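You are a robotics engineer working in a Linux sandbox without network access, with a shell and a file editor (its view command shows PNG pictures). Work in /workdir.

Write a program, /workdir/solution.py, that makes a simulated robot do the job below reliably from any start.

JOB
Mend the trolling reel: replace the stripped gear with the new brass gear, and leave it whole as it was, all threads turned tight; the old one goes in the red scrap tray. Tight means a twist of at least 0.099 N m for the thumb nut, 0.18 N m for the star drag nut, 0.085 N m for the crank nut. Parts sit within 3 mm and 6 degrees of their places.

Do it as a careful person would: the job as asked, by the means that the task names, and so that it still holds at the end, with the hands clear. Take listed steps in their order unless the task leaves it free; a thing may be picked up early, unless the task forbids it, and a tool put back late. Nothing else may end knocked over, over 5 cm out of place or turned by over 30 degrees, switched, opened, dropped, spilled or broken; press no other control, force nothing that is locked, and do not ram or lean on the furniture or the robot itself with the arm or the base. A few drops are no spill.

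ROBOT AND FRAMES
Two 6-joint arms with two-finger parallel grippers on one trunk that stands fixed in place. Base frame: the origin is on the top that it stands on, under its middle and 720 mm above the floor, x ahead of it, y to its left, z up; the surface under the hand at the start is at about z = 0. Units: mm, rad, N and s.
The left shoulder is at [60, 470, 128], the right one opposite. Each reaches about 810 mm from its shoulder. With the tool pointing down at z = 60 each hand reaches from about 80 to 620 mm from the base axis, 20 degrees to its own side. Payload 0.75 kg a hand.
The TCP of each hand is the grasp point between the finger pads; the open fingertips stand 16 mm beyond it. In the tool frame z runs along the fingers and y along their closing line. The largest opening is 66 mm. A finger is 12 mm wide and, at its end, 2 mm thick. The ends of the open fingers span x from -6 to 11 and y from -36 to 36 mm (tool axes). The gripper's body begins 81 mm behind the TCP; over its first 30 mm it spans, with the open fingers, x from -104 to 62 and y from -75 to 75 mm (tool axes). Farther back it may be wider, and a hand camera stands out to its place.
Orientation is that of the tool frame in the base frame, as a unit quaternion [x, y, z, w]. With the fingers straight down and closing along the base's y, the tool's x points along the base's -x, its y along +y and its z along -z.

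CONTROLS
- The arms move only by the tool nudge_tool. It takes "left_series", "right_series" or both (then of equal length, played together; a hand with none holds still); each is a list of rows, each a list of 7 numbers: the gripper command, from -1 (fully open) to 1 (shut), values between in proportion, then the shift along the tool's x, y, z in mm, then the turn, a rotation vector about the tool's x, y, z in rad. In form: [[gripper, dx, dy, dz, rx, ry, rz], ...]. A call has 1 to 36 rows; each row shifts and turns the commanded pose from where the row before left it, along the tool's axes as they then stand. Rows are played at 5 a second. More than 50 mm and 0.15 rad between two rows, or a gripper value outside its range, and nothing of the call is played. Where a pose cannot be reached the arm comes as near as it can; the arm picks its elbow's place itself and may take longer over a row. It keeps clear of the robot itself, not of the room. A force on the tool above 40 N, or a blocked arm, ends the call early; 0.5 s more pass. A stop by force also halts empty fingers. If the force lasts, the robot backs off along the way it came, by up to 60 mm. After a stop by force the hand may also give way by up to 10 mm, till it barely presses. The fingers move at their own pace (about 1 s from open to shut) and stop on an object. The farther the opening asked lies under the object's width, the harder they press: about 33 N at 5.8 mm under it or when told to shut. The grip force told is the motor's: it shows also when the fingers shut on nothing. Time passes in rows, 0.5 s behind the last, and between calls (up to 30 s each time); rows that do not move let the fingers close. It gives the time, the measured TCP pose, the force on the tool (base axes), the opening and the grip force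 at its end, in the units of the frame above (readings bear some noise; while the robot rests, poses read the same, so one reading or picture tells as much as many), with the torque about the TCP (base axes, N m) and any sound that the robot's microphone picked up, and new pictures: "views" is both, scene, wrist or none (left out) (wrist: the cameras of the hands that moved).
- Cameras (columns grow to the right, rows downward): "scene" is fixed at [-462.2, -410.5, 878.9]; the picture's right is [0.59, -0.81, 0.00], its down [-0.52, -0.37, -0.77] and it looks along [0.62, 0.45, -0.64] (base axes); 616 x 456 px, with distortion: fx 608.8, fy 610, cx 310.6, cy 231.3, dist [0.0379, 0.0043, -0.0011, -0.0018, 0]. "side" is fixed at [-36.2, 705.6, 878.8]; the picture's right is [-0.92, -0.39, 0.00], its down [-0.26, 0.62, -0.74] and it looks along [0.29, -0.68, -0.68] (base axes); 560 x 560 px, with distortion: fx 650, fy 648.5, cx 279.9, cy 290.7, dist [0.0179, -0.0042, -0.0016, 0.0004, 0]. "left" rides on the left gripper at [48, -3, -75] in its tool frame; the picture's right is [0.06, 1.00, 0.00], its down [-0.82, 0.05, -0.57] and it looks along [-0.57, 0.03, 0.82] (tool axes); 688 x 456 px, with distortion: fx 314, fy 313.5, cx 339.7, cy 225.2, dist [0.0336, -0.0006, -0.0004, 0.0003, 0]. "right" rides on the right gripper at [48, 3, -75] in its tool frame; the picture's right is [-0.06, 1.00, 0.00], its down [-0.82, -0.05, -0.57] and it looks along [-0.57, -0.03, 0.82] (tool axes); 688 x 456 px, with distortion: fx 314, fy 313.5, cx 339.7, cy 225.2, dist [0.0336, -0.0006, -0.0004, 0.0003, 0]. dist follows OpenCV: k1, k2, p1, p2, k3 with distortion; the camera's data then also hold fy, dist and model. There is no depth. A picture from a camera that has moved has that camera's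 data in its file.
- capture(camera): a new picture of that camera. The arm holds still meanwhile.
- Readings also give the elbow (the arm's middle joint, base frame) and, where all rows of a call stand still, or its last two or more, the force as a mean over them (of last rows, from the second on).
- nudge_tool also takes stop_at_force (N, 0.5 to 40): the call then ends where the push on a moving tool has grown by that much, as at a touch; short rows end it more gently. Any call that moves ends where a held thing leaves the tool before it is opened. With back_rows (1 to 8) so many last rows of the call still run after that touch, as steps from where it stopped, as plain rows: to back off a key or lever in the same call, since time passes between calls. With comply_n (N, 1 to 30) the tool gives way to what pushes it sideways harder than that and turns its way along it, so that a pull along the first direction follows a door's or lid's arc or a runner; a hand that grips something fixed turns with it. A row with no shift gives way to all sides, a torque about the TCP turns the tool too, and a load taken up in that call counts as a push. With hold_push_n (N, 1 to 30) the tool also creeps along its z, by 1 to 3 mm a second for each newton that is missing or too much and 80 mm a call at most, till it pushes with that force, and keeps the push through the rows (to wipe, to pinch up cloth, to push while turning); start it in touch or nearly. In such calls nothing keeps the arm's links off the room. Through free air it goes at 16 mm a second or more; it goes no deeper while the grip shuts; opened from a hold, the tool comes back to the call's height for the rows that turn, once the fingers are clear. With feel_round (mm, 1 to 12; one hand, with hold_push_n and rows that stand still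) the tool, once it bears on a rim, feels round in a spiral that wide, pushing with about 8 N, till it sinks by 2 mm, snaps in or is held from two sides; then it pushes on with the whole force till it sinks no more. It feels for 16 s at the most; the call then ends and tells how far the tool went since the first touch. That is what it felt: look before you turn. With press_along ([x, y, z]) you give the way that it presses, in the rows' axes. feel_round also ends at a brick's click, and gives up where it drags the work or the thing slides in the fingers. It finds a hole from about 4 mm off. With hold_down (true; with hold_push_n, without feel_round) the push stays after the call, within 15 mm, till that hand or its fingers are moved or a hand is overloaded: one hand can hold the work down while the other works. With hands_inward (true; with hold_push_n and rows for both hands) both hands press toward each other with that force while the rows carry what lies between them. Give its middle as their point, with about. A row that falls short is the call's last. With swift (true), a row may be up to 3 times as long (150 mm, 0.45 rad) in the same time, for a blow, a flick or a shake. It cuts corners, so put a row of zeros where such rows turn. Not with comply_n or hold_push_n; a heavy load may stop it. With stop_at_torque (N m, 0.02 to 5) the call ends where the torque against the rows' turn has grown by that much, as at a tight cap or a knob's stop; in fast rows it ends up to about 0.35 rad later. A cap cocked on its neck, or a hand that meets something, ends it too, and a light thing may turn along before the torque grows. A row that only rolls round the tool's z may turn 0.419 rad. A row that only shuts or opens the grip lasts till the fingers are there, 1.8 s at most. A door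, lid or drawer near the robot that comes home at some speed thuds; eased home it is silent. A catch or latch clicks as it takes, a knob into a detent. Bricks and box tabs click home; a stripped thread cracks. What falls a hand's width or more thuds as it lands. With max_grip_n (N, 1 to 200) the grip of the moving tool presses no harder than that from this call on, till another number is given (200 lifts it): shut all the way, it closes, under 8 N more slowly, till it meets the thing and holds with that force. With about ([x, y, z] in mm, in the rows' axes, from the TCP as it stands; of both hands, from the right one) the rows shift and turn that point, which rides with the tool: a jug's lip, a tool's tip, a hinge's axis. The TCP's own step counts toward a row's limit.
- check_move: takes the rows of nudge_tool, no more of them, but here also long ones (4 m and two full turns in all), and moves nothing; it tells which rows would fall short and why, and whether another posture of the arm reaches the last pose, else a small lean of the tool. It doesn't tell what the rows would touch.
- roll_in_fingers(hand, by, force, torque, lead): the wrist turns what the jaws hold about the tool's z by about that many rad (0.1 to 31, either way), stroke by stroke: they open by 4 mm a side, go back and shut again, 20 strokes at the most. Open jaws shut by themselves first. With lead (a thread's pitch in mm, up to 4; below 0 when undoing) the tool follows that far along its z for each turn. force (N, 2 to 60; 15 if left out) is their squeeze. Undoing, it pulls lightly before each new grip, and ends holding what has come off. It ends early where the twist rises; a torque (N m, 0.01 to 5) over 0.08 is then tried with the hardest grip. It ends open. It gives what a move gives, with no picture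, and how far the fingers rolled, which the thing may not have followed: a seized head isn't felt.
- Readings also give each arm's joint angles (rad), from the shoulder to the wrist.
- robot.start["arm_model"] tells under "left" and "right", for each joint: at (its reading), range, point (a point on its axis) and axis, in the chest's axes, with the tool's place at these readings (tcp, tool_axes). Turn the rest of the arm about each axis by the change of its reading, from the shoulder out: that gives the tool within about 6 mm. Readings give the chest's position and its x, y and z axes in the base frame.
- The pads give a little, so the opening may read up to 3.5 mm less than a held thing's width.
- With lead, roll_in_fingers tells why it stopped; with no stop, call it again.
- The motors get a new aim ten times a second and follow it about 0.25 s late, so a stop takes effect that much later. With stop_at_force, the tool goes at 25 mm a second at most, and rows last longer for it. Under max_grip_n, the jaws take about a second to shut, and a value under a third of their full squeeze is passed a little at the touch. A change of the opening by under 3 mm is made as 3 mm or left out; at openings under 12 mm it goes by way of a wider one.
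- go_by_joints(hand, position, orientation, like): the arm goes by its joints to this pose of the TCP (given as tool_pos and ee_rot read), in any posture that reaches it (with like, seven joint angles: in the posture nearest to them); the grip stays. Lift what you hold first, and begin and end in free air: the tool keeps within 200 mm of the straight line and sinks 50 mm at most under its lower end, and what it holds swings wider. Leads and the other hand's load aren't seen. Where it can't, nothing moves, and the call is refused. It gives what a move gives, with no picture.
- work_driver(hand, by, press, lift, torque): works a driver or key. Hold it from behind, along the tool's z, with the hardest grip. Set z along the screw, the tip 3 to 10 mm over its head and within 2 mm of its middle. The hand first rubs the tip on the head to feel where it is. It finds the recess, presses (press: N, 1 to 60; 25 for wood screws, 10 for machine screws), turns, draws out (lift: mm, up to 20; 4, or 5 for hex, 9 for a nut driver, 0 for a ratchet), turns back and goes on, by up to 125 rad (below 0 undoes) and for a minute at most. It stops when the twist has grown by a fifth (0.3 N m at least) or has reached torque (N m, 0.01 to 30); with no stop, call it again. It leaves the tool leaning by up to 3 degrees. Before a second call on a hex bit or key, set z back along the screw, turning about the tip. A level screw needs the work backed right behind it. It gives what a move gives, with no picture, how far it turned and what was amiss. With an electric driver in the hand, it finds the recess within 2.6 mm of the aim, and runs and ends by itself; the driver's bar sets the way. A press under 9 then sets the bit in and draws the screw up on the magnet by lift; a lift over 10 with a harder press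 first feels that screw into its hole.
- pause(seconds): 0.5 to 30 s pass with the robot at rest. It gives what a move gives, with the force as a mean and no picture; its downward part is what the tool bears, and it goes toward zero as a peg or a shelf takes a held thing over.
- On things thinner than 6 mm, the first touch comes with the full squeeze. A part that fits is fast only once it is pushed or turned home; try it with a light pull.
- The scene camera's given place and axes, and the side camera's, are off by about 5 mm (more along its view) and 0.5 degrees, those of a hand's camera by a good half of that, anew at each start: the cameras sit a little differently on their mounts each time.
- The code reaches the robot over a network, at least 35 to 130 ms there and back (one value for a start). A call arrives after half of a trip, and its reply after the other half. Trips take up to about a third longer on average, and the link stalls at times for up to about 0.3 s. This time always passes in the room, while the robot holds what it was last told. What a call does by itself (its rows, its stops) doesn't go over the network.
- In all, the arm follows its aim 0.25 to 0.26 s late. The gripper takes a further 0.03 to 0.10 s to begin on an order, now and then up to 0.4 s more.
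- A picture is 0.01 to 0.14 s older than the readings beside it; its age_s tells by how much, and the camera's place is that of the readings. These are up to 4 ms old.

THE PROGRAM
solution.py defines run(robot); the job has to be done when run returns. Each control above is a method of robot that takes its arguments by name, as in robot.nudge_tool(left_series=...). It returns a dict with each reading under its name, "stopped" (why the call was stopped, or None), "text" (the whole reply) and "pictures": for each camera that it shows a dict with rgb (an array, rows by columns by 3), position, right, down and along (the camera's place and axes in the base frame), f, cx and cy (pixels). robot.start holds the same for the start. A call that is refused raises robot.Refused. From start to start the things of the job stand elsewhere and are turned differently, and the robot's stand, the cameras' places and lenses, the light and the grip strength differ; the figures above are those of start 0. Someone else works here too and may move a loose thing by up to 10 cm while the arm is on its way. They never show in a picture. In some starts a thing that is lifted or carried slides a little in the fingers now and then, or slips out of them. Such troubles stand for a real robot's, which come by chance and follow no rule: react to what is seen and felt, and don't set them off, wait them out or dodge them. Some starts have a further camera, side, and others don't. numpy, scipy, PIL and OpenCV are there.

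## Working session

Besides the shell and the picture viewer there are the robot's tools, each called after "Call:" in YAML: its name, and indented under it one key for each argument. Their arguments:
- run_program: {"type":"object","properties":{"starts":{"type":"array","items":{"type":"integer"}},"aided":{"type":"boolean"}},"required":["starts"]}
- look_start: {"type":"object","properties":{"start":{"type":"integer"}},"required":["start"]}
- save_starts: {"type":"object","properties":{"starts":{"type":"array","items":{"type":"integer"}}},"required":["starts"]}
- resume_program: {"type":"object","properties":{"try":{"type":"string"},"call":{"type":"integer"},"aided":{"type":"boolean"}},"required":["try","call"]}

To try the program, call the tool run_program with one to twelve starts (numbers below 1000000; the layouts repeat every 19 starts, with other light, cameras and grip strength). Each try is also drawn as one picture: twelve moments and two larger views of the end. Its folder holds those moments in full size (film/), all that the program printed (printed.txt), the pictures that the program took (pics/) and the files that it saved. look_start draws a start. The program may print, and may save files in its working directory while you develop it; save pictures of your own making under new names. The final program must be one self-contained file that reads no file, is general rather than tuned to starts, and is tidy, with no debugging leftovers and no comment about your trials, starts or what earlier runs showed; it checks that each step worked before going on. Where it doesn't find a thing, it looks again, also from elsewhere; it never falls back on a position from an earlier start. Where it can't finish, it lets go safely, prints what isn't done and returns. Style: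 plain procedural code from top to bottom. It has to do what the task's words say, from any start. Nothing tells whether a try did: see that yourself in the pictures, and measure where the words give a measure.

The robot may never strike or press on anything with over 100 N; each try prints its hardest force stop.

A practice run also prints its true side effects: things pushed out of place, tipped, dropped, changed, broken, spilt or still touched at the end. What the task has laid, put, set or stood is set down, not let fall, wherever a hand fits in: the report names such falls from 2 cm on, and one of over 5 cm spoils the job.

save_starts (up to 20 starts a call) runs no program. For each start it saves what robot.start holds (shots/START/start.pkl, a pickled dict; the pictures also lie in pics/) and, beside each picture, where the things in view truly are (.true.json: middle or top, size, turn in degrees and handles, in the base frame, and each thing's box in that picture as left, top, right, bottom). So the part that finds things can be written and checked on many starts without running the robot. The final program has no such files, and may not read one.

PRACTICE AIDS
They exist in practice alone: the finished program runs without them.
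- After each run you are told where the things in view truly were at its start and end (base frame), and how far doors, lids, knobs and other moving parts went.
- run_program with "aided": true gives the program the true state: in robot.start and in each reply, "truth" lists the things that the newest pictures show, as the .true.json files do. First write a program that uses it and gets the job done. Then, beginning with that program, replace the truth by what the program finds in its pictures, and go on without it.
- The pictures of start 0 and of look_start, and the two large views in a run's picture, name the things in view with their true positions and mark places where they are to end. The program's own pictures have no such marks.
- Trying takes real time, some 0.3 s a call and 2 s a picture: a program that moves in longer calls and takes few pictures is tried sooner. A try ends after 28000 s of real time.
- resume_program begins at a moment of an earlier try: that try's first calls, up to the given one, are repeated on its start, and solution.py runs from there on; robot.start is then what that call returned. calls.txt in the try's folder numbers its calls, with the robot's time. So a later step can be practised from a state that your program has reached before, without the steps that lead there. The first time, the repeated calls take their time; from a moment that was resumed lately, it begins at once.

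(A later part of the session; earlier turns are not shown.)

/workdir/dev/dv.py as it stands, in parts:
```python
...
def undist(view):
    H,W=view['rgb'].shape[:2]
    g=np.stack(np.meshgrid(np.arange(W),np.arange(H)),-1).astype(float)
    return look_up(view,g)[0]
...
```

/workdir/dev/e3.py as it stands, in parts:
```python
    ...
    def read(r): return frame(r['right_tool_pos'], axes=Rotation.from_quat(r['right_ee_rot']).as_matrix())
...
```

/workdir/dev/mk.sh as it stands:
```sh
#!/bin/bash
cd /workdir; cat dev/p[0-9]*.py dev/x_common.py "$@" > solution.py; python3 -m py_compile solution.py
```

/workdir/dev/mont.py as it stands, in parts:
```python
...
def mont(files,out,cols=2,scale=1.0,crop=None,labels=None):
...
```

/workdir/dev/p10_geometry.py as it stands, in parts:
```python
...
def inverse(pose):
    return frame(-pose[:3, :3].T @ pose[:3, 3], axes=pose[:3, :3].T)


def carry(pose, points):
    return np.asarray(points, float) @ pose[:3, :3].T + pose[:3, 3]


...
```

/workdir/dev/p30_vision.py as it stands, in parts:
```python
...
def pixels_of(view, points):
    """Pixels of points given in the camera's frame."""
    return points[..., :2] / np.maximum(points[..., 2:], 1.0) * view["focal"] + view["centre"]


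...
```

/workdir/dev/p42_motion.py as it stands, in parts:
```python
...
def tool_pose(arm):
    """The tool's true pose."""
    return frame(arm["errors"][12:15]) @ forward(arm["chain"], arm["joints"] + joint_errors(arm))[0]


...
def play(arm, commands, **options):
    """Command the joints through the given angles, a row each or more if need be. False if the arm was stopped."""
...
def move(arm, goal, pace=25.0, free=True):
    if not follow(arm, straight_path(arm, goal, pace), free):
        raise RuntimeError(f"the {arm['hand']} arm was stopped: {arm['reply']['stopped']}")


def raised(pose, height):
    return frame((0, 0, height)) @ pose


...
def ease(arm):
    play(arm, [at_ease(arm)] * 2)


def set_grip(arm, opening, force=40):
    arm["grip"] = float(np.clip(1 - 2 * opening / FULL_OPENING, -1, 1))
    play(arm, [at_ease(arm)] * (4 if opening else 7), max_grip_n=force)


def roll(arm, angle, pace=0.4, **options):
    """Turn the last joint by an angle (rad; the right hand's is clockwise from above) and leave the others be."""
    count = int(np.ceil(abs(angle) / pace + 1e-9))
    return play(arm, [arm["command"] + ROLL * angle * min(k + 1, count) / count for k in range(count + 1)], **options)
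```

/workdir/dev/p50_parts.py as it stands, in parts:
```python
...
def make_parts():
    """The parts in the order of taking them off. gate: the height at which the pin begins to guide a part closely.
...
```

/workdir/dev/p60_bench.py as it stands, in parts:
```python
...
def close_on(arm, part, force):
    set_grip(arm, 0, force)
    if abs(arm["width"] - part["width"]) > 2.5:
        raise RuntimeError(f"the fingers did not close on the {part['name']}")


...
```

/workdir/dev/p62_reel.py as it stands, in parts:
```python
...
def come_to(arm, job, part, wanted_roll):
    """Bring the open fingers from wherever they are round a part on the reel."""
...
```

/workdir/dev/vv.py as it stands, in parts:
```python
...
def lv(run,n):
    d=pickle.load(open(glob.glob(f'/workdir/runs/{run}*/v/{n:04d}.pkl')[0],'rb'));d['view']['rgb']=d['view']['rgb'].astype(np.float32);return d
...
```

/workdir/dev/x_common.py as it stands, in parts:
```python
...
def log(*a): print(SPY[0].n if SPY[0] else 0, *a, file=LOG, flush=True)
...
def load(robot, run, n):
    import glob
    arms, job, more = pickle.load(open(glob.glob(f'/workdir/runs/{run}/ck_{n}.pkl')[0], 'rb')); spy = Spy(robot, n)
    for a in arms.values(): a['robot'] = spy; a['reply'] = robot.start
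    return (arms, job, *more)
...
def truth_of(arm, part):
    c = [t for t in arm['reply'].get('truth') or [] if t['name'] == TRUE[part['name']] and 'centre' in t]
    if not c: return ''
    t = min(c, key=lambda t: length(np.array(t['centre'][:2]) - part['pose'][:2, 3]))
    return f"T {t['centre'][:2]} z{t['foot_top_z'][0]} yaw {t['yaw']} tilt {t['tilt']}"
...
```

```bash
cd /workdir && ls runs/023_start0/pics | head -5; ls runs/023_start0/pics | wc -l; ls runs/023_start0/film; ls runs/022_start0/pics | head -4;  ls runs/022_start0 | head -30; cat dev/mont.py | head -20
```

```text
661_right.json
661_right.png
662_right.json
662_right.png
664_right.json
84
00_862s.png
01_910s.png
02_958s.png
03_958s.png
04_1009s.png
05_1066s.png
06_1124s.png
07_1184s.png
08_1253s.png
09_1253s.png
10_1319s.png
11_1346s.png
474_right.json
474_right.png
480_right.json
480_right.png
calls.txt
ck_435.pkl
ck_455.pkl
ck_472.pkl
ck_504.pkl
ck_520.pkl
ck_597.pkl
film
film.png
log.txt
pics
printed.txt
solution.py
v
import sys,cv2,numpy as np,os
def mont(files,out,cols=2,scale=1.0,crop=None,labels=None):
    ims=[]
    for i,f in enumerate(files):
        im=cv2.imread(f) if isinstance(f,str) else f
        if crop: im=im[crop[1]:crop[3],crop[0]:crop[2]]
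        im=cv2.resize(im,None,fx=scale,fy=scale,interpolation=cv2.INTER_CUBIC if scale>1 else cv2.INTER_AREA)
        lab=labels[i] if labels else (os.path.basename(f)[:-4] if isinstance(f,str) else '')
        cv2.putText(im,lab,(5,18),0,0.55,(0,255,255),1)
        ims.append(im)
    H=max(i.shape[0] for i in ims);W=max(i.shape[1] for i in ims)
    ims=[cv2.copyMakeBorder(i,0,H-i.shape[0],0,W-i.shape[1],0) for i in ims]
    while len(ims)%cols: ims.append(np.zeros_like(ims[0]))
    cv2.imwrite(out,np.vstack([np.hstack(ims[i:i+cols]) for i in range(0,len(ims),cols)]))
if __name__=='__main__':
    import argparse
    a=argparse.ArgumentParser();a.add_argument('files',nargs='+');a.add_argument('-o',default='/workdir/tmp/a.png');a.add_argument('-c',type=int,default=2);a.add_argument('-s',type=float,default=1.);a.add_argument('--crop',type=int,nargs=4)
    x=a.parse_args();mont(x.files,x.o,x.c,x.s,x.crop)
```

```bash
cd /workdir && python3 dev/mont.py runs/023_start0/film/0[2345]*.png -c 2 -s 1.6 --crop 280 150 616 456
```

```text
(no output)
```

View /workdir/tmp/a.png

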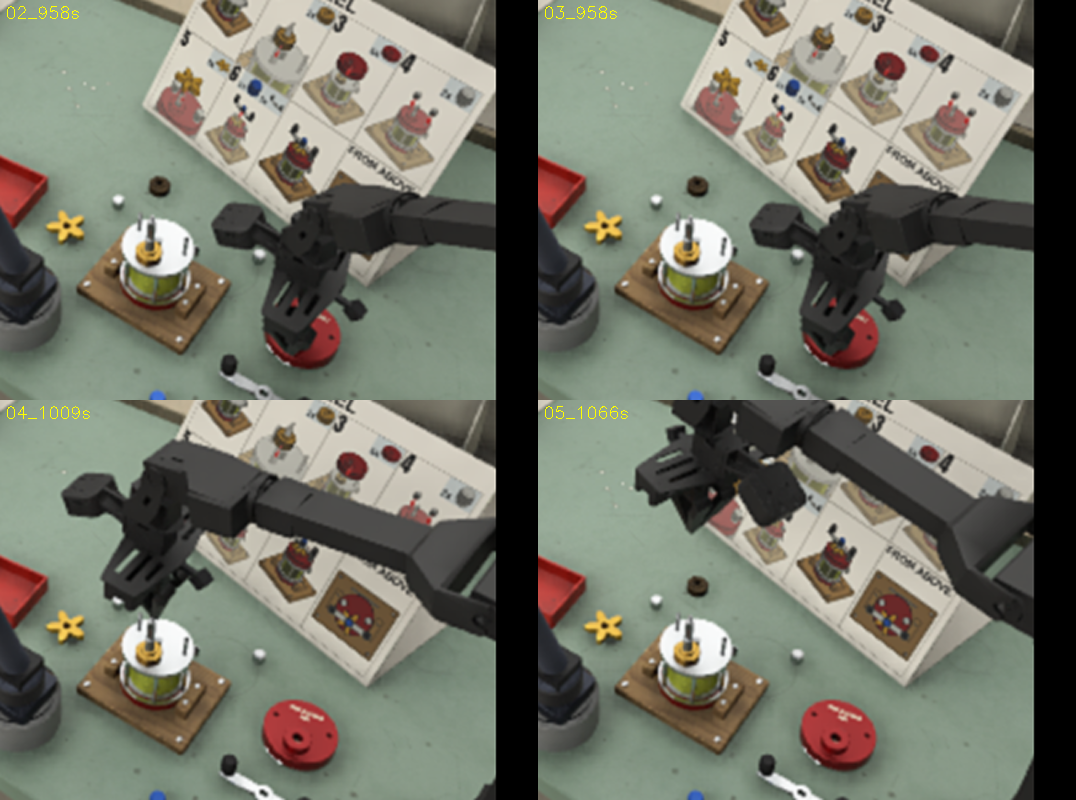

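```bash
cd /workdir
cat > dev/e17.py <<'EOF'
def probe(arm, job, part):
    def row(tag):
        play(arm, [arm['command']] * 3, views='wrist'); r = arm['reply']
        log(tag, 'Tz', r['right_ft_torque'][2], 'q6 %.3f lag %.1f' % (arm['joints'][5], 1000 * (arm['command'][5] - arm['joints'][5])), 'w', arm['width'], arm['squeeze'], truth_of(arm, part))
    come_to(arm, job, part, 0.0)
    close_on(arm, part, 200); row('hard')
    for k in range(8):
        roll(arm, -0.015); row('back')
    roll(arm, -0.3); row('back')
    roll(arm, 0.22); row('fwd')
    for k in range(22):
        roll(arm, 0.02 if k < 14 else 0.04); row('fwd')
    ease(arm); row('eased')
    for k in range(8):
        roll(arm, -0.015); row('back')
    set_grip(arm, part['opening']); move(arm, raised(tool_pose(arm), 90), 8)
def run(robot):
    arms, job, *_ = load(robot, '021_start0', 116); arm = arms['right']
    for a, b in zip(job['parts'], make_parts()): a['shape'] = b['shape']
    try:
        probe(arm, job, job['parts'][2])
    except Exception:
        log(traceback.format_exc()); print(traceback.format_exc()[-200:])
EOF
dev/mk.sh dev/e17.py
```

```text
(no output)
```

Call:
resume_program:
  try: "021_start0"
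  call: 116
  aided: true

```text
start 0: the program ran to its end; ended at 358 s after 96 calls; force stops 0; side effects: none; picture: runs/024_start0/film.png
truly, at the start (base frame, mm): new brass gear middle [245.0, -94.0, 8.0], turned -46.0 degrees; reel side cover middle [125.0, -110.0, 100.0], turned -90.0 degrees; reel crank middle [105.0, -110.0, 154.0], turned -90.0 degrees; thumb nut middle [133.0, -79.0, 113.0], turned -90.0 degrees; thumb nut middle [133.0, -141.0, 113.0], turned -90.0 degrees; star drag nut middle [105.0, -112.0, 123.0], turned -90.0 degrees; crank nut middle [105.0, -110.0, 153.0], turned -90.0 degrees; red scrap tray top [137.0, 147.0, 4.0], turned -85.0 degrees; rod handle leaflet middle [444.0, 630.0, 133.0], turned -90.0 degrees; reel leaflet middle [435.0, -146.0, 133.0], turned -107.0 degrees; reel seat middle [176.0, 765.0, 36.0], turned -74.0 degrees; blue trim ring middle [40.0, 633.0, 4.0], turned -121.0 degrees
truly, at the end (base frame, mm): new brass gear middle [245.0, -94.0, 8.0], turned -46.0 degrees; reel side cover middle [125.0, -110.0, 100.0], turned -90.0 degrees; reel crank middle [76.0, -282.0, 17.0], turned -89.0 degrees; thumb nut middle [133.0, -79.0, 113.0], turned -90.0 degrees; thumb nut middle [133.0, -141.0, 113.0], turned -90.0 degrees; star drag nut middle [105.0, -112.0, 123.0], turned -95.0 degrees; crank nut middle [0.0, -192.0, 8.0], turned -55.0 degrees; red scrap tray top [137.0, 147.0, 4.0], turned -85.0 degrees; red scrap tray middle [137.0, 147.0, 13.0], turned -85.0 degrees; reel leaflet middle [435.0, -146.0, 133.0], turned -107.0 degrees; rod handle leaflet middle [444.0, 630.0, 133.0], turned -90.0 degrees
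```

```bash
cd /workdir; grep -v " cal " runs/024_start0/log.txt | cut -c1-150; sed -i "s/'021_start0', 116/'021_start0', 206/; s/job\['parts'\]\[2\])/job['parts'][3])/" dev/e17.py; dev/mk.sh dev/e17.py
```

```text
121    fit star drag nut 0.62 75 [ 106.1 -110.   115.3] yaw 90.1 lean 0.1 by [ 0.1  0.  -0.7] T [105.0, -112.0] z116.0 yaw -90.0 tilt 0
122    settle 1 [0.3 2.  0.2] z 134.1
123    fit star drag nut 0.61 120 [ 106.  -110.2  115.6] yaw 89.9 lean 0.1 by [ 0.  -0.2 -0.4] T [105.0, -112.0] z116.0 yaw -90.0 tilt 0
124    settle 1 [0.4 0.2 0.2] z 124.3
125    fit star drag nut 0.65 151 [ 106.  -110.3  115.8] yaw 90.0 lean 0.1 by [ 0.  -0.3 -0.2] T [105.0, -112.0] z116.0 yaw -90.0 tilt 0
126    settle 1 [0.4 0.2 0.3] z 124.3
127    grip t 255.8 tip [ 106.2 -109.8  124.3] yaw 89.7 lean 0.1 w 50.4 32.8 F [0.6, 3.2, 0.7] Tz 0.03 q6 -0.00
128 hard Tz 0.0 q6 -0.000 lag 3.4 w 50.4 33.0 T [105.0, -112.0] z116.0 yaw -90.0 tilt 0
130 back Tz -0.15 q6 -0.007 lag -5.2 w 50.4 32.6 T [105.0, -112.0] z116.0 yaw -90.0 tilt 0
132 back Tz -0.11 q6 -0.024 lag -2.7 w 50.4 32.9 T [105.0, -112.0] z116.0 yaw -89.0 tilt 0
134 back Tz -0.13 q6 -0.038 lag -3.6 w 50.4 32.7 T [105.0, -112.0] z116.0 yaw -88.0 tilt 0
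136 back Tz -0.12 q6 -0.055 lag -2.1 w 50.4 32.7 T [105.0, -112.0] z116.0 yaw -87.0 tilt 0
138 back Tz -0.11 q6 -0.065 lag -7.1 w 50.4 32.9 T [105.0, -112.0] z116.0 yaw -86.0 tilt 0
140 back Tz -0.06 q6 -0.087 lag 0.1 w 50.4 32.7 T [105.0, -112.0] z116.0 yaw -85.0 tilt 0
142 back Tz -0.04 q6 -0.098 lag -3.8 w 50.4 33.3 T [105.0, -112.0] z116.0 yaw -84.0 tilt 0
144 back Tz -0.08 q6 -0.113 lag -4.1 w 50.4 32.7 T [105.0, -112.0] z116.0 yaw -84.0 tilt 0
146 back Tz -0.09 q6 -0.414 lag -2.4 w 50.4 33.1 T [106.0, -112.0] z116.0 yaw -66.0 tilt 0
148 fwd Tz 0.04 q6 -0.206 lag 8.9 w 50.4 33.0 T [105.0, -112.0] z116.0 yaw -78.0 tilt 0
150 fwd Tz 0.03 q6 -0.187 lag 10.3 w 50.4 32.7 T [105.0, -112.0] z116.0 yaw -79.0 tilt 0
152 fwd Tz 0.05 q6 -0.162 lag 5.8 w 50.4 33.0 T [105.0, -112.0] z116.0 yaw -81.0 tilt 0
154 fwd Tz 0.05 q6 -0.145 lag 8.4 w 50.4 33.4 T [105.0, -112.0] z116.0 yaw -82.0 tilt 0
156 fwd Tz 0.09 q6 -0.120 lag 3.3 w 50.4 32.9 T [105.0, -112.0] z116.0 yaw -83.0 tilt 0
158 fwd Tz 0.06 q6 -0.108 lag 11.3 w 50.4 33.0 T [105.0, -112.0] z116.0 yaw -84.0 tilt 0
160 fwd Tz 0.12 q6 -0.091 lag 14.2 w 50.4 33.3 T [105.0, -112.0] z116.0 yaw -85.0 tilt 0
162 fwd Tz 0.05 q6 -0.066 lag 9.5 w 50.4 33.2 T [105.0, -112.0] z116.0 yaw -86.0 tilt 0
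164 fwd Tz 0.09 q6 -0.044 lag 7.0 w 50.4 32.9 T [105.0, -112.0] z116.0 yaw -87.0 tilt 0
166 fwd Tz 0.13 q6 -0.024 lag 7.0 w 50.4 32.9 T [105.0, -112.0] z116.0 yaw -89.0 tilt 0
168 fwd Tz 0.16 q6 -0.012 lag 15.6 w 50.4 32.5 T [105.0, -112.0] z116.0 yaw -89.0 tilt 0
170 fwd Tz 0.16 q6 0.012 lag 11.3 w 50.4 32.9 T [105.0, -112.0] z116.0 yaw -91.0 tilt 0
172 fwd Tz 0.19 q6 0.030 lag 12.8 w 50.4 32.7 T [105.0, -112.0] z116.0 yaw -92.0 tilt 0
174 fwd Tz 0.2 q6 0.038 lag 25.0 w 50.4 32.7 T [105.0, -112.0] z116.0 yaw -92.0 tilt 0
176 fwd Tz 0.21 q6 0.060 lag 23.3 w 50.4 32.8 T [105.0, -112.0] z116.0 yaw -93.0 tilt 0
178 fwd Tz 0.3 q6 0.100 lag 23.3 w 50.4 32.8 T [105.0, -112.0] z116.0 yaw -96.0 tilt 0
180 fwd Tz 0.32 q6 0.139 lag 23.9 w 50.4 33.4 T [105.0, -112.0] z116.0 yaw -98.0 tilt 0
182 fwd Tz 0.36 q6 0.170 lag 33.2 w 50.4 32.3 T [105.0, -112.0] z116.0 yaw -99.0 tilt 0
184 fwd Tz 0.41 q6 0.209 lag 34.5 w 50.4 32.8 T [105.0, -112.0] z116.0 yaw -101.0 tilt 0
186 fwd Tz 0.39 q6 0.246 lag 37.3 w 50.2 33.3 T [104.0, -112.0] z116.0 yaw -103.0 tilt 0
188 fwd Tz 0.47 q6 0.279 lag 44.3 w 50.2 33.0 T [104.0, -112.0] z116.0 yaw -104.0 tilt 0
190 fwd Tz 0.23 q6 0.345 lag 18.4 w 49.7 30.9 T [104.0, -112.0] z116.0 yaw -105.0 tilt 0
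192 fwd Tz -0.39 q6 0.423 lag -20.1 w 46.5 29.4 T [104.0, -112.0] z116.0 yaw -104.0 tilt 0
194 eased Tz -0.1 q6 0.442 lag -13.5 w 43.7 33.1 T [105.0, -112.0] z116.0 yaw -102.0 tilt 0
196 back Tz -0.33 q6 0.429 lag -16.3 w 43.7 32.1 T [105.0, -112.0] z116.0 yaw -101.0 tilt 0
198 back Tz -0.38 q6 0.421 lag -23.0 w 43.7 32.7 T [105.0, -112.0] z116.0 yaw -101.0 tilt 0
200 back Tz -0.42 q6 0.405 lag -21.6 w 43.7 32.9 T [105.0, -112.0] z116.0 yaw -100.0 tilt 0
202 back Tz -0.33 q6 0.388 lag -19.6 w 43.7 32.3 T [105.0, -112.0] z116.0 yaw -99.0 tilt 0
204 back Tz -0.35 q6 0.371 lag -17.8 w 43.7 32.1 T [105.0, -112.0] z116.0 yaw -98.0 tilt 0
206 back Tz -0.32 q6 0.354 lag -16.0 w 43.7 32.8 T [105.0, -112.0] z116.0 yaw -97.0 tilt 0
208 back Tz -0.3 q6 0.346 lag -23.0 w 43.7 32.2 T [105.0, -112.0] z116.0 yaw -96.0 tilt 0
210 back Tz -0.31 q6 0.334 lag -25.4 w 43.7 32.4 T [105.0, -112.0] z116.0 yaw -96.0 tilt 0
```

Call:
resume_program:
  try: "021_start0"
  call: 206
  aided: true

```text
start 0: the program ran to its end; ended at 536 s after 96 calls; force stops 0; side effects: none; picture: runs/025_start0/film.png
truly, at the start (base frame, mm): new brass gear middle [245.0, -94.0, 8.0], turned -46.0 degrees; reel side cover middle [125.0, -110.0, 100.0], turned -90.0 degrees; reel crank middle [105.0, -110.0, 154.0], turned -90.0 degrees; thumb nut middle [133.0, -79.0, 113.0], turned -90.0 degrees; thumb nut middle [133.0, -141.0, 113.0], turned -90.0 degrees; star drag nut middle [105.0, -112.0, 123.0], turned -90.0 degrees; crank nut middle [105.0, -110.0, 153.0], turned -90.0 degrees; red scrap tray top [137.0, 147.0, 4.0], turned -85.0 degrees; rod handle leaflet middle [444.0, 630.0, 133.0], turned -90.0 degrees; reel leaflet middle [435.0, -146.0, 133.0], turned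 -107.0 degrees; reel seat middle [176.0, 765.0, 36.0], turned -74.0 degrees; blue trim ring middle [40.0, 633.0, 4.0], turned -121.0 degrees
truly, at the end (base frame, mm): new brass gear middle [245.0, -94.0, 8.0], turned -46.0 degrees; reel side cover middle [125.0, -110.0, 100.0], turned -90.0 degrees; reel crank middle [76.0, -282.0, 17.0], turned -89.0 degrees; thumb nut middle [133.0, -79.0, 113.0], turned -90.0 degrees; thumb nut middle [133.0, -141.0, 113.0], turned -89.0 degrees; star drag nut middle [136.0, 28.0, 7.0], turned -90.0 degrees; crank nut middle [0.0, -192.0, 8.0], turned -55.0 degrees; red scrap tray top [137.0, 147.0, 4.0], turned -85.0 degrees; reel leaflet middle [435.0, -146.0, 133.0], turned -107.0 degrees; red scrap tray middle [137.0, 147.0, 13.0], turned -85.0 degrees; rod handle leaflet middle [444.0, 630.0, 133.0], turned -90.0 degrees
```

```bash
cd /workdir; grep -v " cal " runs/025_start0/log.txt | cut -c1-150
```

```text
212    settle 1 [0.6 0.4 0.2] z 127.9
215    settle 2 [0.1 0.4 0.6] z 111.6
216    settle 0 [0.3 0.1 0.6] z 111.9
217    grip t 435.8 tip [ 134.2 -140.6  112. ] yaw 85.3 lean 0.5 w 14.8 33.0 F [-1.0, -1.2, 0.7] Tz -0.06 q6 -0.02
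218 hard Tz 0.01 q6 -0.016 lag 7.1 w 14.8 33.6 T [133.0, -141.0] z104.0 yaw -90.0 tilt 0
220 back Tz -0.06 q6 -0.024 lag -0.4 w 14.8 32.7 T [133.0, -141.0] z104.0 yaw -90.0 tilt 0
222 back Tz -0.11 q6 -0.032 lag -7.4 w 14.8 33.0 T [133.0, -141.0] z104.0 yaw -89.0 tilt 0
224 back Tz -0.07 q6 -0.052 lag -2.0 w 14.8 33.1 T [133.0, -141.0] z104.0 yaw -88.0 tilt 0
226 back Tz -0.06 q6 -0.070 lag 1.0 w 14.8 33.0 T [133.0, -141.0] z104.0 yaw -87.0 tilt 0
228 back Tz -0.12 q6 -0.080 lag -3.6 w 14.8 33.1 T [133.0, -141.0] z104.0 yaw -87.0 tilt 0
230 back Tz -0.11 q6 -0.098 lag -1.4 w 14.8 32.8 T [133.0, -141.0] z104.0 yaw -86.0 tilt 0
232 back Tz -0.02 q6 -0.117 lag 3.3 w 14.8 32.7 T [133.0, -141.0] z104.0 yaw -85.0 tilt 0
234 back Tz -0.15 q6 -0.128 lag -1.1 w 14.8 33.1 T [133.0, -141.0] z104.0 yaw -84.0 tilt 0
236 back Tz -0.13 q6 -0.430 lag 0.5 w 14.8 33.0 T [133.0, -141.0] z104.0 yaw -67.0 tilt 0
238 fwd Tz -0.01 q6 -0.215 lag 5.7 w 14.8 32.3 T [133.0, -141.0] z104.0 yaw -79.0 tilt 0
240 fwd Tz 0.08 q6 -0.204 lag 14.6 w 14.8 33.6 T [133.0, -141.0] z104.0 yaw -79.0 tilt 0
242 fwd Tz 0.04 q6 -0.183 lag 14.3 w 14.8 33.0 T [133.0, -141.0] z104.0 yaw -80.0 tilt 0
244 fwd Tz 0.06 q6 -0.162 lag 13.1 w 14.8 32.5 T [133.0, -141.0] z104.0 yaw -81.0 tilt 0
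246 fwd Tz 0.05 q6 -0.143 lag 14.3 w 14.8 32.9 T [133.0, -141.0] z104.0 yaw -82.0 tilt 0
248 fwd Tz 0.1 q6 -0.124 lag 15.1 w 14.8 32.9 T [133.0, -141.0] z104.0 yaw -83.0 tilt 0
250 fwd Tz 0.13 q6 -0.103 lag 14.1 w 14.8 33.4 T [133.0, -141.0] z104.0 yaw -84.0 tilt 0
252 fwd Tz 0.12 q6 -0.086 lag 16.8 w 14.8 33.0 T [133.0, -141.0] z104.0 yaw -85.0 tilt 0
254 fwd Tz 0.12 q6 -0.063 lag 14.2 w 14.8 33.1 T [133.0, -141.0] z104.0 yaw -86.0 tilt 0
256 fwd Tz 0.12 q6 -0.046 lag 16.5 w 14.8 32.9 T [133.0, -141.0] z104.0 yaw -87.0 tilt 0
258 fwd Tz 0.08 q6 -0.024 lag 15.3 w 14.8 32.9 T [133.0, -141.0] z104.0 yaw -88.0 tilt 0
260 fwd Tz 0.15 q6 -0.003 lag 14.1 w 14.8 32.9 T [133.0, -141.0] z104.0 yaw -88.0 tilt 0
262 fwd Tz 0.06 q6 0.015 lag 15.7 w 14.8 33.3 T [133.0, -141.0] z104.0 yaw -88.0 tilt 0
264 fwd Tz 0.14 q6 0.039 lag 12.1 w 14.6 33.1 T [133.0, -141.0] z104.0 yaw -88.0 tilt 0
266 fwd Tz 0.07 q6 0.057 lag 13.5 w 14.6 33.0 T [133.0, -141.0] z104.0 yaw -88.0 tilt 0
268 fwd Tz 0.08 q6 0.100 lag 10.8 w 14.6 33.2 T [133.0, -141.0] z104.0 yaw -88.0 tilt 0
270 fwd Tz 0.04 q6 0.139 lag 11.9 w 14.3 34.0 T [133.0, -141.0] z104.0 yaw -88.0 tilt 0
272 fwd Tz 0.07 q6 0.178 lag 12.6 w 14.3 33.1 T [133.0, -141.0] z104.0 yaw -88.0 tilt 0
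274 fwd Tz 0.06 q6 0.218 lag 13.2 w 14.0 33.0 T [133.0, -141.0] z104.0 yaw -88.0 tilt 0
276 fwd Tz 0.09 q6 0.259 lag 11.6 w 14.0 32.7 T [133.0, -141.0] z104.0 yaw -90.0 tilt 0
278 fwd Tz 0.08 q6 0.293 lag 17.8 w 14.0 33.0 T [133.0, -141.0] z104.0 yaw -91.0 tilt 0
280 fwd Tz 0.14 q6 0.335 lag 15.7 w 14.0 32.9 T [133.0, -141.0] z104.0 yaw -93.0 tilt 0
282 fwd Tz 0.15 q6 0.378 lag 12.8 w 14.0 33.0 T [133.0, -141.0] z104.0 yaw -95.0 tilt 0
284 eased Tz 0.02 q6 0.378 lag 5.3 w 14.0 33.4 T [133.0, -141.0] z104.0 yaw -95.0 tilt 0
286 back Tz -0.07 q6 0.374 lag -5.9 w 14.0 33.2 T [133.0, -141.0] z104.0 yaw -94.0 tilt 0
288 back Tz -0.11 q6 0.356 lag -2.8 w 14.0 33.1 T [133.0, -141.0] z104.0 yaw -94.0 tilt 0
290 back Tz -0.08 q6 0.342 lag -3.6 w 14.0 32.8 T [133.0, -141.0] z104.0 yaw -93.0 tilt 0
292 back Tz -0.18 q6 0.333 lag -9.6 w 14.0 32.9 T [133.0, -141.0] z104.0 yaw -93.0 tilt 0
294 back Tz -0.16 q6 0.316 lag -7.2 w 14.0 33.0 T [133.0, -141.0] z104.0 yaw -92.0 tilt 0
296 back Tz -0.07 q6 0.291 lag 2.7 w 14.0 33.2 T [133.0, -141.0] z104.0 yaw -90.0 tilt 0
298 back Tz -0.21 q6 0.286 lag -7.3 w 14.0 33.6 T [133.0, -141.0] z104.0 yaw -90.0 tilt 0
300 back Tz -0.05 q6 0.258 lag 5.5 w 14.0 33.1 T [133.0, -141.0] z104.0 yaw -89.0 tilt 0
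```

```bash
cd /workdir
cat > dev/e17.py <<'EOF'
def probe(arm, job, part):
    def row(tag, pic=True):
        tz = []
        for k in range(3):
            play(arm, [arm['command']], **({'views': 'wrist'} if pic and k == 2 else {})); tz.append(arm['reply']['right_ft_torque'][2])
        log(tag, 'Tz %.3f' % np.mean(tz), tz, 'q6 %.3f lag %.1f' % (arm['joints'][5], 1000 * (arm['command'][5] - arm['joints'][5])), 'w', arm['width'], truth_of(arm, part)[16:] if pic else '')
    come_to(arm, job, part, 0.3)
    play(arm, [arm['command']] * 3); log(arm['reply']['text'], list(arm['reply']))
    for a in (-0.1, -0.1, 0.1, 0.1):
        roll(arm, a); row('free', False)
    close_on(arm, part, 200); row('hard')
    for k in range(8):
        roll(arm, -0.25, 0.1); row('back', k % 2)
    for k in range(7):
        roll(arm, 0.25, 0.1); row('fwd', k % 2)
    for k in range(22):
        roll(arm, 0.1, 0.05); row('fwd')
    ease(arm); row('eased')
    for k in range(5):
        roll(arm, -0.04); row('back')
    set_grip(arm, part['opening']); move(arm, raised(tool_pose(arm), 90), 8)
def run(robot):
    arms, job, *_ = load(robot, '021_start0', 206); arm = arms['right']
    for a, b in zip(job['parts'], make_parts()): a['shape'] = b['shape']
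    try:
        probe(arm, job, job['parts'][3])
    except Exception:
        log(traceback.format_exc()); print(traceback.format_exc()[-200:])
EOF
dev/mk.sh dev/e17.py
```

```text
(no output)
```

Call:
resume_program:
  try: "021_start0"
  call: 206
  aided: true

```text
start 0: the program ran to its end; ended at 640 s after 212 calls; force stops 0; side effects: none; picture: runs/026_start0/film.png
truly, at the start (base frame, mm): new brass gear middle [245.0, -94.0, 8.0], turned -46.0 degrees; reel side cover middle [125.0, -110.0, 100.0], turned -90.0 degrees; reel crank middle [105.0, -110.0, 154.0], turned -90.0 degrees; thumb nut middle [133.0, -79.0, 113.0], turned -90.0 degrees; thumb nut middle [133.0, -141.0, 113.0], turned -90.0 degrees; star drag nut middle [105.0, -112.0, 123.0], turned -90.0 degrees; crank nut middle [105.0, -110.0, 153.0], turned -90.0 degrees; red scrap tray top [137.0, 147.0, 4.0], turned -85.0 degrees; rod handle leaflet middle [444.0, 630.0, 133.0], turned -90.0 degrees; reel leaflet middle [435.0, -146.0, 133.0], turned -107.0 degrees; reel seat middle [176.0, 765.0, 36.0], turned -74.0 degrees; blue trim ring middle [40.0, 633.0, 4.0], turned -121.0 degrees
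truly, at the end (base frame, mm): new brass gear middle [245.0, -94.0, 8.0], turned -46.0 degrees; reel side cover middle [125.0, -110.0, 100.0], turned -90.0 degrees; reel crank middle [76.0, -282.0, 17.0], turned -89.0 degrees; thumb nut middle [133.0, -79.0, 113.0], turned -90.0 degrees; thumb nut middle [133.0, -141.0, 113.0], turned -109.0 degrees; star drag nut middle [136.0, 28.0, 7.0], turned -90.0 degrees; crank nut middle [0.0, -192.0, 8.0], turned -55.0 degrees; red scrap tray top [137.0, 147.0, 4.0], turned -85.0 degrees; reel leaflet middle [435.0, -146.0, 133.0], turned -107.0 degrees; red scrap tray middle [137.0, 147.0, 13.0], turned -85.0 degrees; rod handle leaflet middle [444.0, 630.0, 133.0], turned -90.0 degrees
```

```bash
cd /workdir; grep -v " cal " runs/026_start0/log.txt | cut -c1-250
```

```text
212    settle 1 [0.5 1.  0.3] z 127.3
222    settle 9 [0.4 0.6 0.5] z 111.4
223    settle 0 [0.1 0.5 0.5] z 111.5
224 t: 448.4
left_tool_pos: [269.6, 440.0, 342.0]
left_ee_rot: [0.0, 1.0, -0.003, 0.003]
left_wrist_force: [-0.6, 0.2, 0.8]
left_mean force: [0.21, -0.1, 0.15]
left_ft_torque: [0.0, 0.02, 0.02]
left_width: 66.0
left_finger_force: 0.0
left_joint angles: [0.138, -0.415, 0.0, 1.593, 0.005, 1.958, 0.14]
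left_elbow: [-6.0, 479.0, 425.9]
right_tool_pos: [126.0, -130.8, 129.6]
right_ee_rot: [-0.498, 0.867, 0.019, 0.019]
right_wrist_force: [-0.1, 1.3, -0.2]
right_mean force: [0.12, 0.93, 0.19]
right_ft_torque: [-0.19, 0.05, -0.01]
right_width: 24.7
right_finger_force: 0.0
right_joint angles: [1.381, -0.024, 0.0, 1.936, -0.003, 1.176, 0.339]
right_elbow: [69.9, -419.0, 429.1]
right joints allow a turn about the tool's z of: [2.618, -3.316]
chest position: [-0.0, -0.1, 128.1]
chest axes: [[1.0, 0.0, 0.0], [0.0, 1.0, 0.0], [0.0, 0.0, 1.0]] ['stopped', 'text', 't', 'left_tool_pos', 'left_ee_rot', 'left_wrist_force', 'left_mean force', 'left_ft_torque', 'left_width', 'left_finger_force', 'left_joint angles', 'left_elbow', 'r
228 free Tz -0.043 [-0.02, -0.04, -0.07] q6 0.239 lag 3.9 w 24.7 
232 free Tz -0.010 [0.0, -0.03, 0.0] q6 0.136 lag 7.3 w 24.7 
236 free Tz 0.027 [0.0, 0.05, 0.03] q6 0.232 lag 10.8 w 24.7 
240 free Tz 0.053 [0.05, 0.07, 0.04] q6 0.329 lag 13.7 w 24.7 
241    grip t 464.6 tip [ 134.1 -140.6  112.7] yaw 65.1 lean 0.2 w 14.0 32.8 F [0.1, -0.8, 0.3] Tz 0.02 q6 0.33
244 hard Tz 0.033 [0.06, -0.02, 0.06] q6 0.330 lag 2.6 w 14.0 ] z104.0 yaw -90.0 tilt 0
248 back Tz -0.087 [-0.11, -0.09, -0.06] q6 0.086 lag -2.8 w 14.0 
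252 back Tz -0.033 [-0.04, -0.07, 0.01] q6 -0.169 lag 2.5 w 14.0 ] z104.0 yaw -62.0 tilt 0
256 back Tz -0.053 [-0.06, -0.06, -0.04] q6 -0.421 lag 4.1 w 14.0 
260 back Tz -0.030 [-0.05, -0.04, 0.0] q6 -0.667 lag -0.1 w 14.0 ] z104.0 yaw -34.0 tilt 0
264 back Tz -0.063 [-0.1, -0.06, -0.03] q6 -0.915 lag -2.4 w 14.0 
268 back Tz -0.083 [-0.07, -0.09, -0.09] q6 -1.166 lag -0.8 w 14.0 ] z104.0 yaw -5.0 tilt 0
272 back Tz -0.023 [-0.03, -0.01, -0.03] q6 -1.415 lag -1.7 w 14.0 
276 back Tz -0.027 [-0.04, 0.0, -0.04] q6 -1.670 lag 3.1 w 14.0 ] z104.0 yaw 23.0 tilt 0
280 fwd Tz 0.060 [0.05, 0.08, 0.05] q6 -1.429 lag 12.0 w 14.0 
284 fwd Tz 0.023 [0.03, 0.04, 0.0] q6 -1.173 lag 6.3 w 14.0 ] z104.0 yaw -5.0 tilt 0
288 fwd Tz 0.090 [0.12, 0.11, 0.04] q6 -0.923 lag 6.5 w 14.0 
292 fwd Tz 0.013 [0.01, 0.0, 0.03] q6 -0.674 lag 6.6 w 14.0 ] z104.0 yaw -34.0 tilt 0
296 fwd Tz 0.000 [0.04, -0.01, -0.03] q6 -0.420 lag 3.3 w 14.0 
300 fwd Tz 0.040 [0.04, 0.05, 0.03] q6 -0.176 lag 9.0 w 14.0 ] z104.0 yaw -63.0 tilt 0
304 fwd Tz 0.093 [0.1, 0.09, 0.09] q6 0.066 lag 16.9 w 14.0 
308 fwd Tz 0.027 [0.02, 0.02, 0.04] q6 0.175 lag 8.1 w 14.0 ] z104.0 yaw -79.0 tilt 0
312 fwd Tz 0.097 [0.09, 0.1, 0.1] q6 0.270 lag 12.9 w 14.3 ] z104.0 yaw -85.0 tilt 0
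316 fwd Tz 0.090 [0.11, 0.1, 0.06] q6 0.373 lag 9.8 w 14.3 ] z104.0 yaw -91.0 tilt 0
320 fwd Tz 0.237 [0.27, 0.26, 0.18] q6 0.463 lag 20.3 w 14.0 ] z104.0 yaw -96.0 tilt 0
324 fwd Tz 0.187 [0.2, 0.2, 0.16] q6 0.564 lag 19.2 w 14.3 ] z104.0 yaw -101.0 tilt 0
328 fwd Tz 0.293 [0.33, 0.28, 0.27] q6 0.658 lag 25.0 w 14.3 ] z104.0 yaw -106.0 tilt 0
332 fwd Tz 0.240 [0.31, 0.22, 0.19] q6 0.764 lag 19.4 w 14.3 ] z104.0 yaw -107.0 tilt 0
336 fwd Tz 0.193 [0.24, 0.17, 0.17] q6 0.869 lag 13.6 w 14.6 ] z104.0 yaw -108.0 tilt 0
340 fwd Tz 0.207 [0.23, 0.19, 0.2] q6 0.969 lag 13.8 w 14.8 ] z104.0 yaw -108.0 tilt 0
344 fwd Tz 0.123 [0.12, 0.14, 0.11] q6 1.073 lag 9.7 w 14.3 ] z104.0 yaw -108.0 tilt 0
348 fwd Tz 0.187 [0.22, 0.18, 0.16] q6 1.168 lag 14.8 w 14.0 ] z104.0 yaw -108.0 tilt 0
352 fwd Tz 0.030 [0.08, 0.03, -0.02] q6 1.276 lag 7.2 w 13.8 ] z104.0 yaw -108.0 tilt 0
356 fwd Tz 0.127 [0.16, 0.12, 0.1] q6 1.366 lag 16.6 w 13.5 ] z104.0 yaw -108.0 tilt 0
360 fwd Tz 0.050 [0.09, 0.04, 0.02] q6 1.473 lag 10.3 w 13.0 ] z104.0 yaw -108.0 tilt 0
364 fwd Tz 0.080 [0.08, 0.05, 0.11] q6 1.566 lag 17.2 w 10.4 ] z104.0 yaw -108.0 tilt 0
368 fwd Tz 0.063 [0.08, 0.03, 0.08] q6 1.671 lag 12.5 w 7.0 ] z104.0 yaw -109.0 tilt 0
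369    # nudge_tool stopped in row 2 (right hand): the held thing left the tool; the commanded pose is now the measured one
372 fwd Tz -0.043 [-0.05, -0.05, -0.03] q6 1.716 lag 5.3 w 0.0 ] z104.0 yaw -109.0 tilt 0
376 fwd Tz 0.050 [0.04, 0.07, 0.04] q6 1.807 lag 14.0 w 0.0 ] z104.0 yaw -109.0 tilt 0
380 fwd Tz 0.003 [0.02, 0.01, -0.02] q6 1.916 lag 5.8 w 0.0 ] z104.0 yaw -109.0 tilt 0
384 fwd Tz 0.040 [0.03, 0.03, 0.06] q6 2.009 lag 13.0 w 0.0 ] z104.0 yaw -109.0 tilt 0
388 fwd Tz -0.030 [-0.02, -0.05, -0.02] q6 2.110 lag 11.4 w 0.0 ] z104.0 yaw -109.0 tilt 0
392 fwd Tz 0.073 [0.07, 0.07, 0.08] q6 2.213 lag 8.9 w 0.0 ] z104.0 yaw -109.0 tilt 0
396 eased Tz 0.000 [0.0, 0.01, -0.01] q6 2.213 lag 3.8 w 0.0 ] z104.0 yaw -109.0 tilt 0
400 back Tz -0.107 [-0.1, -0.1, -0.12] q6 2.185 lag -8.7 w 0.0 ] z104.0 yaw -109.0 tilt 0
404 back Tz -0.073 [-0.09, -0.06, -0.07] q6 2.145 lag -9.0 w 0.0 ] z104.0 yaw -109.0 tilt 0
408 back Tz -0.080 [-0.09, -0.1, -0.05] q6 2.101 lag -5.1 w 0.0 ] z104.0 yaw -109.0 tilt 0
412 back Tz 0.013 [0.0, 0.02, 0.02] q6 2.054 lag 2.5 w 0.0 ] z104.0 yaw -109.0 tilt 0
416 back Tz 0.023 [0.02, 0.02, 0.03] q6 2.018 lag -1.3 w 0.0 ] z104.0 yaw -109.0 tilt 0
```

```bash
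cd /workdir
cat dev/vv.py; cat dev/dv.py; ls runs/022_start0/v runs/021_start0/v | tr '\n' ' '; awk '$1>=390' runs/021_start0/log.txt | grep -v " cal " | cut -c1-160
```

```text
"""view kept views: vv.py run n1 n2 ... [-c cols] [-s scale] [--crop x0 y0 x1 y1]"""
exec(open('/workdir/dev/dv.py').read())
def lv(run,n):
    d=pickle.load(open(glob.glob(f'/workdir/runs/{run}*/v/{n:04d}.pkl')[0],'rb'));d['view']['rgb']=d['view']['rgb'].astype(np.float32);return d
if __name__=='__main__':
    import argparse
    a=argparse.ArgumentParser();a.add_argument('run');a.add_argument('n',nargs='+',type=int);a.add_argument('-c',type=int,default=3);a.add_argument('-s',type=float,default=1.5);a.add_argument('--crop',type=int,nargs=4,default=[170,0,510,260])
    x=a.parse_args();D=[lv(x.run,n) for n in x.n]
    mont([(255*(d['view']['rgb']/255)**.75).astype(np.uint8)[:,:,::-1].copy() for d in D],'/workdir/tmp/a.png',x.c,x.s,x.crop,[f"{n} {d['tag']}" for n,d in zip(x.n,D)])
"""dev helpers: loads the program's parts into this namespace"""
import glob,pickle,sys,os,json,time
sys.path.insert(0,'/workdir/dev')
from mont import mont
for _f in sorted(glob.glob('/workdir/dev/p[0-9]*.py')): exec(compile(open(_f).read(),_f,'exec'))
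np.set_printoptions(precision=2,suppress=True,linewidth=200)
def undist(view):
    H,W=view['rgb'].shape[:2]
    g=np.stack(np.meshgrid(np.arange(W),np.arange(H)),-1).astype(float)
    return look_up(view,g)[0]
def overlay(view,solids,s=3,crop=None,count=None,gamma=.7,margin=15,size=None):
    im=(255*(undist(view)/255.)**gamma).astype(np.uint8)[:,:,::-1]
    e=visible_edges(view,placed(solids,inverse(view['pose'])),count or len(solids))
    px=pixels_of(view,e['points'])
    if crop is None:
        if len(px): crop=[int(max(0,px[:,0].min()-margin)),int(max(0,px[:,1].min()-margin)),int(px[:,0].max()+margin),int(px[:,1].max()+margin)]
        else: crop=[0,0,688,456]
    im=im[crop[1]:crop[3],crop[0]:crop[2]]
    if size: s=min(size/im.shape[0],size/im.shape[1])
    im=cv2.resize(im,None,fx=s,fy=s,interpolation=cv2.INTER_CUBIC)
    if len(px):
        off,fit=edge_peaks(view,e,2)
        ok=(fit*(abs(off)<1)).max(1)>0.1
        for p,o in zip(px,ok):
            q=((p-crop[:2]+.5)*s-.5)*8
            cv2.circle(im,(int(q[0]),int(q[1])),9,(0,255,0) if o else (255,0,255),-1,cv2.LINE_AA,3)
    return im
def toolpose(r,h='right'): return frame(r[h+'_tool_pos'],axes=Rotation.from_quat(r[h+'_ee_rot']).as_matrix())
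def deg6(x): return np.r_[x[:3],np.degrees(x[3:])]
runs/021_start0/v: 0009.pkl 0011.pkl 0013.pkl 0015.pkl 0019.pkl 0021.pkl 0032.pkl 0080.pkl 0085.pkl 0092.pkl 0097.pkl 0099.pkl 0101.pkl 0105.pkl 0110.pkl 0116.pkl 0121.pkl 0124.pkl 0128.pkl 0135.pkl 0144.pkl 0152.pkl 0161.pkl 0169.pkl 0178.pkl 0186.pkl 0194.pkl 0199.pkl 0206.pkl 0211.pkl 0213.pkl 0215.pkl 0266.pkl 0271.pkl 0277.pkl 0282.pkl 0284.pkl 0289.pkl 0346.pkl 0351.pkl 0357.pkl 0362.pkl 0365.pkl 0370.pkl 0380.pkl 0384.pkl 0390.pkl 0395.pkl 0397.pkl 0401.pkl 0407.pkl 0412.pkl 0419.pkl  runs/022_start0/v: 0425.pkl 0428.pkl 0435.pkl 0439.pkl 0442.pkl 0445.pkl 0455.pkl 0461.pkl 0463.pkl 0472.pkl 0476.pkl 0487.pkl 0497.pkl 0504.pkl 0510.pkl 0513.pkl 0520.pkl 0524.pkl 0537.pkl 0550.pkl 0597.pkl 390    locate [(0.86, [150.0, -287.0], 0), (-1.0, [135.0, -300.0], 0)]
390    fit side cover 0.90 244 [ 150.3 -286.6    0.8] yaw 0.2 lean 0.4 by [-0.  -0.1  0.4] T [169.0, -284.0] z0.0 yaw -90.0 tilt 0
390 < set_down 9 None
390 CHECKPOINT side cover
390 > take_off old gear
396    settle 1 [0.4 0.3 0.1] z 106.3
400    settle 3 [0.5 0.1 0.3] z 87.9
401    settle 0 [0.5 0.1 0.3] z 88.1
402    grip t 830.3 tip [ 107.7 -109.7   88.2] yaw 0.0 lean 0.3 w 29.4 32.9 F [0.7, -1.2, -0.2] Tz -0.01 q6 1.56
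402 > draw_off old gear
403    push to 108.2 t 832.7 tip [ 107.7 -109.9  106.8] yaw 0.1 lean 0.2 w 29.4 32.6 F [1.4, -7.8, -5.4] Tz 0.01 q6 1.56
404    push to 126.8 t 835.2 tip [ 107.2 -110.3  125. ] yaw 0.1 lean 0.3 w 29.4 32.4 F [-2.2, 0.6, -2.1] Tz 0.0 q6 1.56
405    push to 145.0 t 837.8 tip [ 107.8 -109.7  143.5] yaw 0.1 lean 0.4 w 29.4 33.3 F [0.2, -1.3, -5.1] Tz -0.01 q6 1.56
406    push to 163.5 t 840.5 tip [ 106.8 -110.3  162.6] yaw 0.2 lean 0.3 w 29.4 33.0 F [-0.2, -6.3, -6.7] Tz 0.05 q6 1.56
406 < draw_off 4 None
407    fit old gear 0.49 90 [ 104.9 -110.1  157.2] yaw 0.2 lean 0.2 by [ 0.2  0.2 -1.1] T [104.0, -110.0] z159.0 yaw -90.0 tilt 0
407    held [ 1.7 -0.3  4.2] [ 0.3 -0.2  0. ]
407 < take_off 17 None
408    spot [270. -30.   0.] yaw 60.0 lean 0.0
408 > set_down old gear
412    fit old gear 0.46 86 [270.1 -29.1  44.1] yaw 60.2 lean 1.1 by [-0.6 -0.4 -1.2] T [270.0, -28.0] z45.0 yaw -24.0 tilt 0
412    held [ 1.7 -0.3  4.2] [ 0.3 -0.2  0. ]
414    settle 2 [0.7 0.3 0.2] z 11.4
415    push to 1.7 t 857.2 tip [272.6 -27.3   4.3] yaw 59.8 lean 0.3 w 29.1 33.5 F [0.8, -0.5, 0.9] Tz 0.0 q6 0.19
419    locate [(0.82, [272.0, -30.0], 60), (-1.0, [257.0, -44.0], 60)]
419    fit old gear 0.46 77 [273.2 -27.8  -4.7] yaw 59.7 lean 0.0 by [ 1.3  1.8 -4.9] T [272.0, -28.0] z0.0 yaw -24.0 tilt 0
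419 Traceback (most recent call last):
  File "solution.py", line 1317, in run
    take_off(arm, job, part); set_down(arm, job, part, free_spot([arm] + [arms['left']] * (part['name'] == 'old gear'), job, part), 'bench'); save(arms, job, pa
                              ~~~~~~~~^^^^^^^^^^^^^^^^^^^^^^^^^^^^^^^^^^^^^^^^^^^^^^^^^^^^^^^^^^^^^^^^^^^^^^^^^^^^^^^^^^^^^^^^^^^^^^^^^^^^^^
  File "solution.py", line 1290, in g
    r = f(*a, **k); after(r, SPY[0].n - n, *a, **k); return r
  File "solution.py", line 1016, in set_down
    raise RuntimeError(f"the {part['name']} does not stand where it was set down")
RuntimeError: the old gear does not stand where it was set down
419 CHECKPOINT fail
```

```bash
cd /workdir && python3 - <<'EOF'
exec(open('/workdir/dev/vv.py').read().rsplit("if __name__",1)[0])
ims=[]
for run,n,k in (('021',397,6),('021',401,6),('021',407,6),('021',419,6),('022',425,7),('022',428,7),('022',439,7),('022',445,7)):
    d=lv(run,n);v=d['view'];p=d['job']['parts'][k]['pose']
    c=pixels_of(v,carry(inverse(v['pose']),carry(p,(0,0,10))));dist=carry(inverse(v['pose']),p[:3,3])[2]
    r=int(22*314/dist);u=undist(v)[max(0,int(c[1])-r):int(c[1])+r,int(c[0])-r:int(c[0])+r]
    ims.append(cv2.resize((255*(u/255)**.65).astype(np.uint8)[:,:,::-1],(330,330),interpolation=cv2.INTER_CUBIC))
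mont(ims,'/workdir/tmp/a.png',4,1)
EOF
```

```text
(no output)
```

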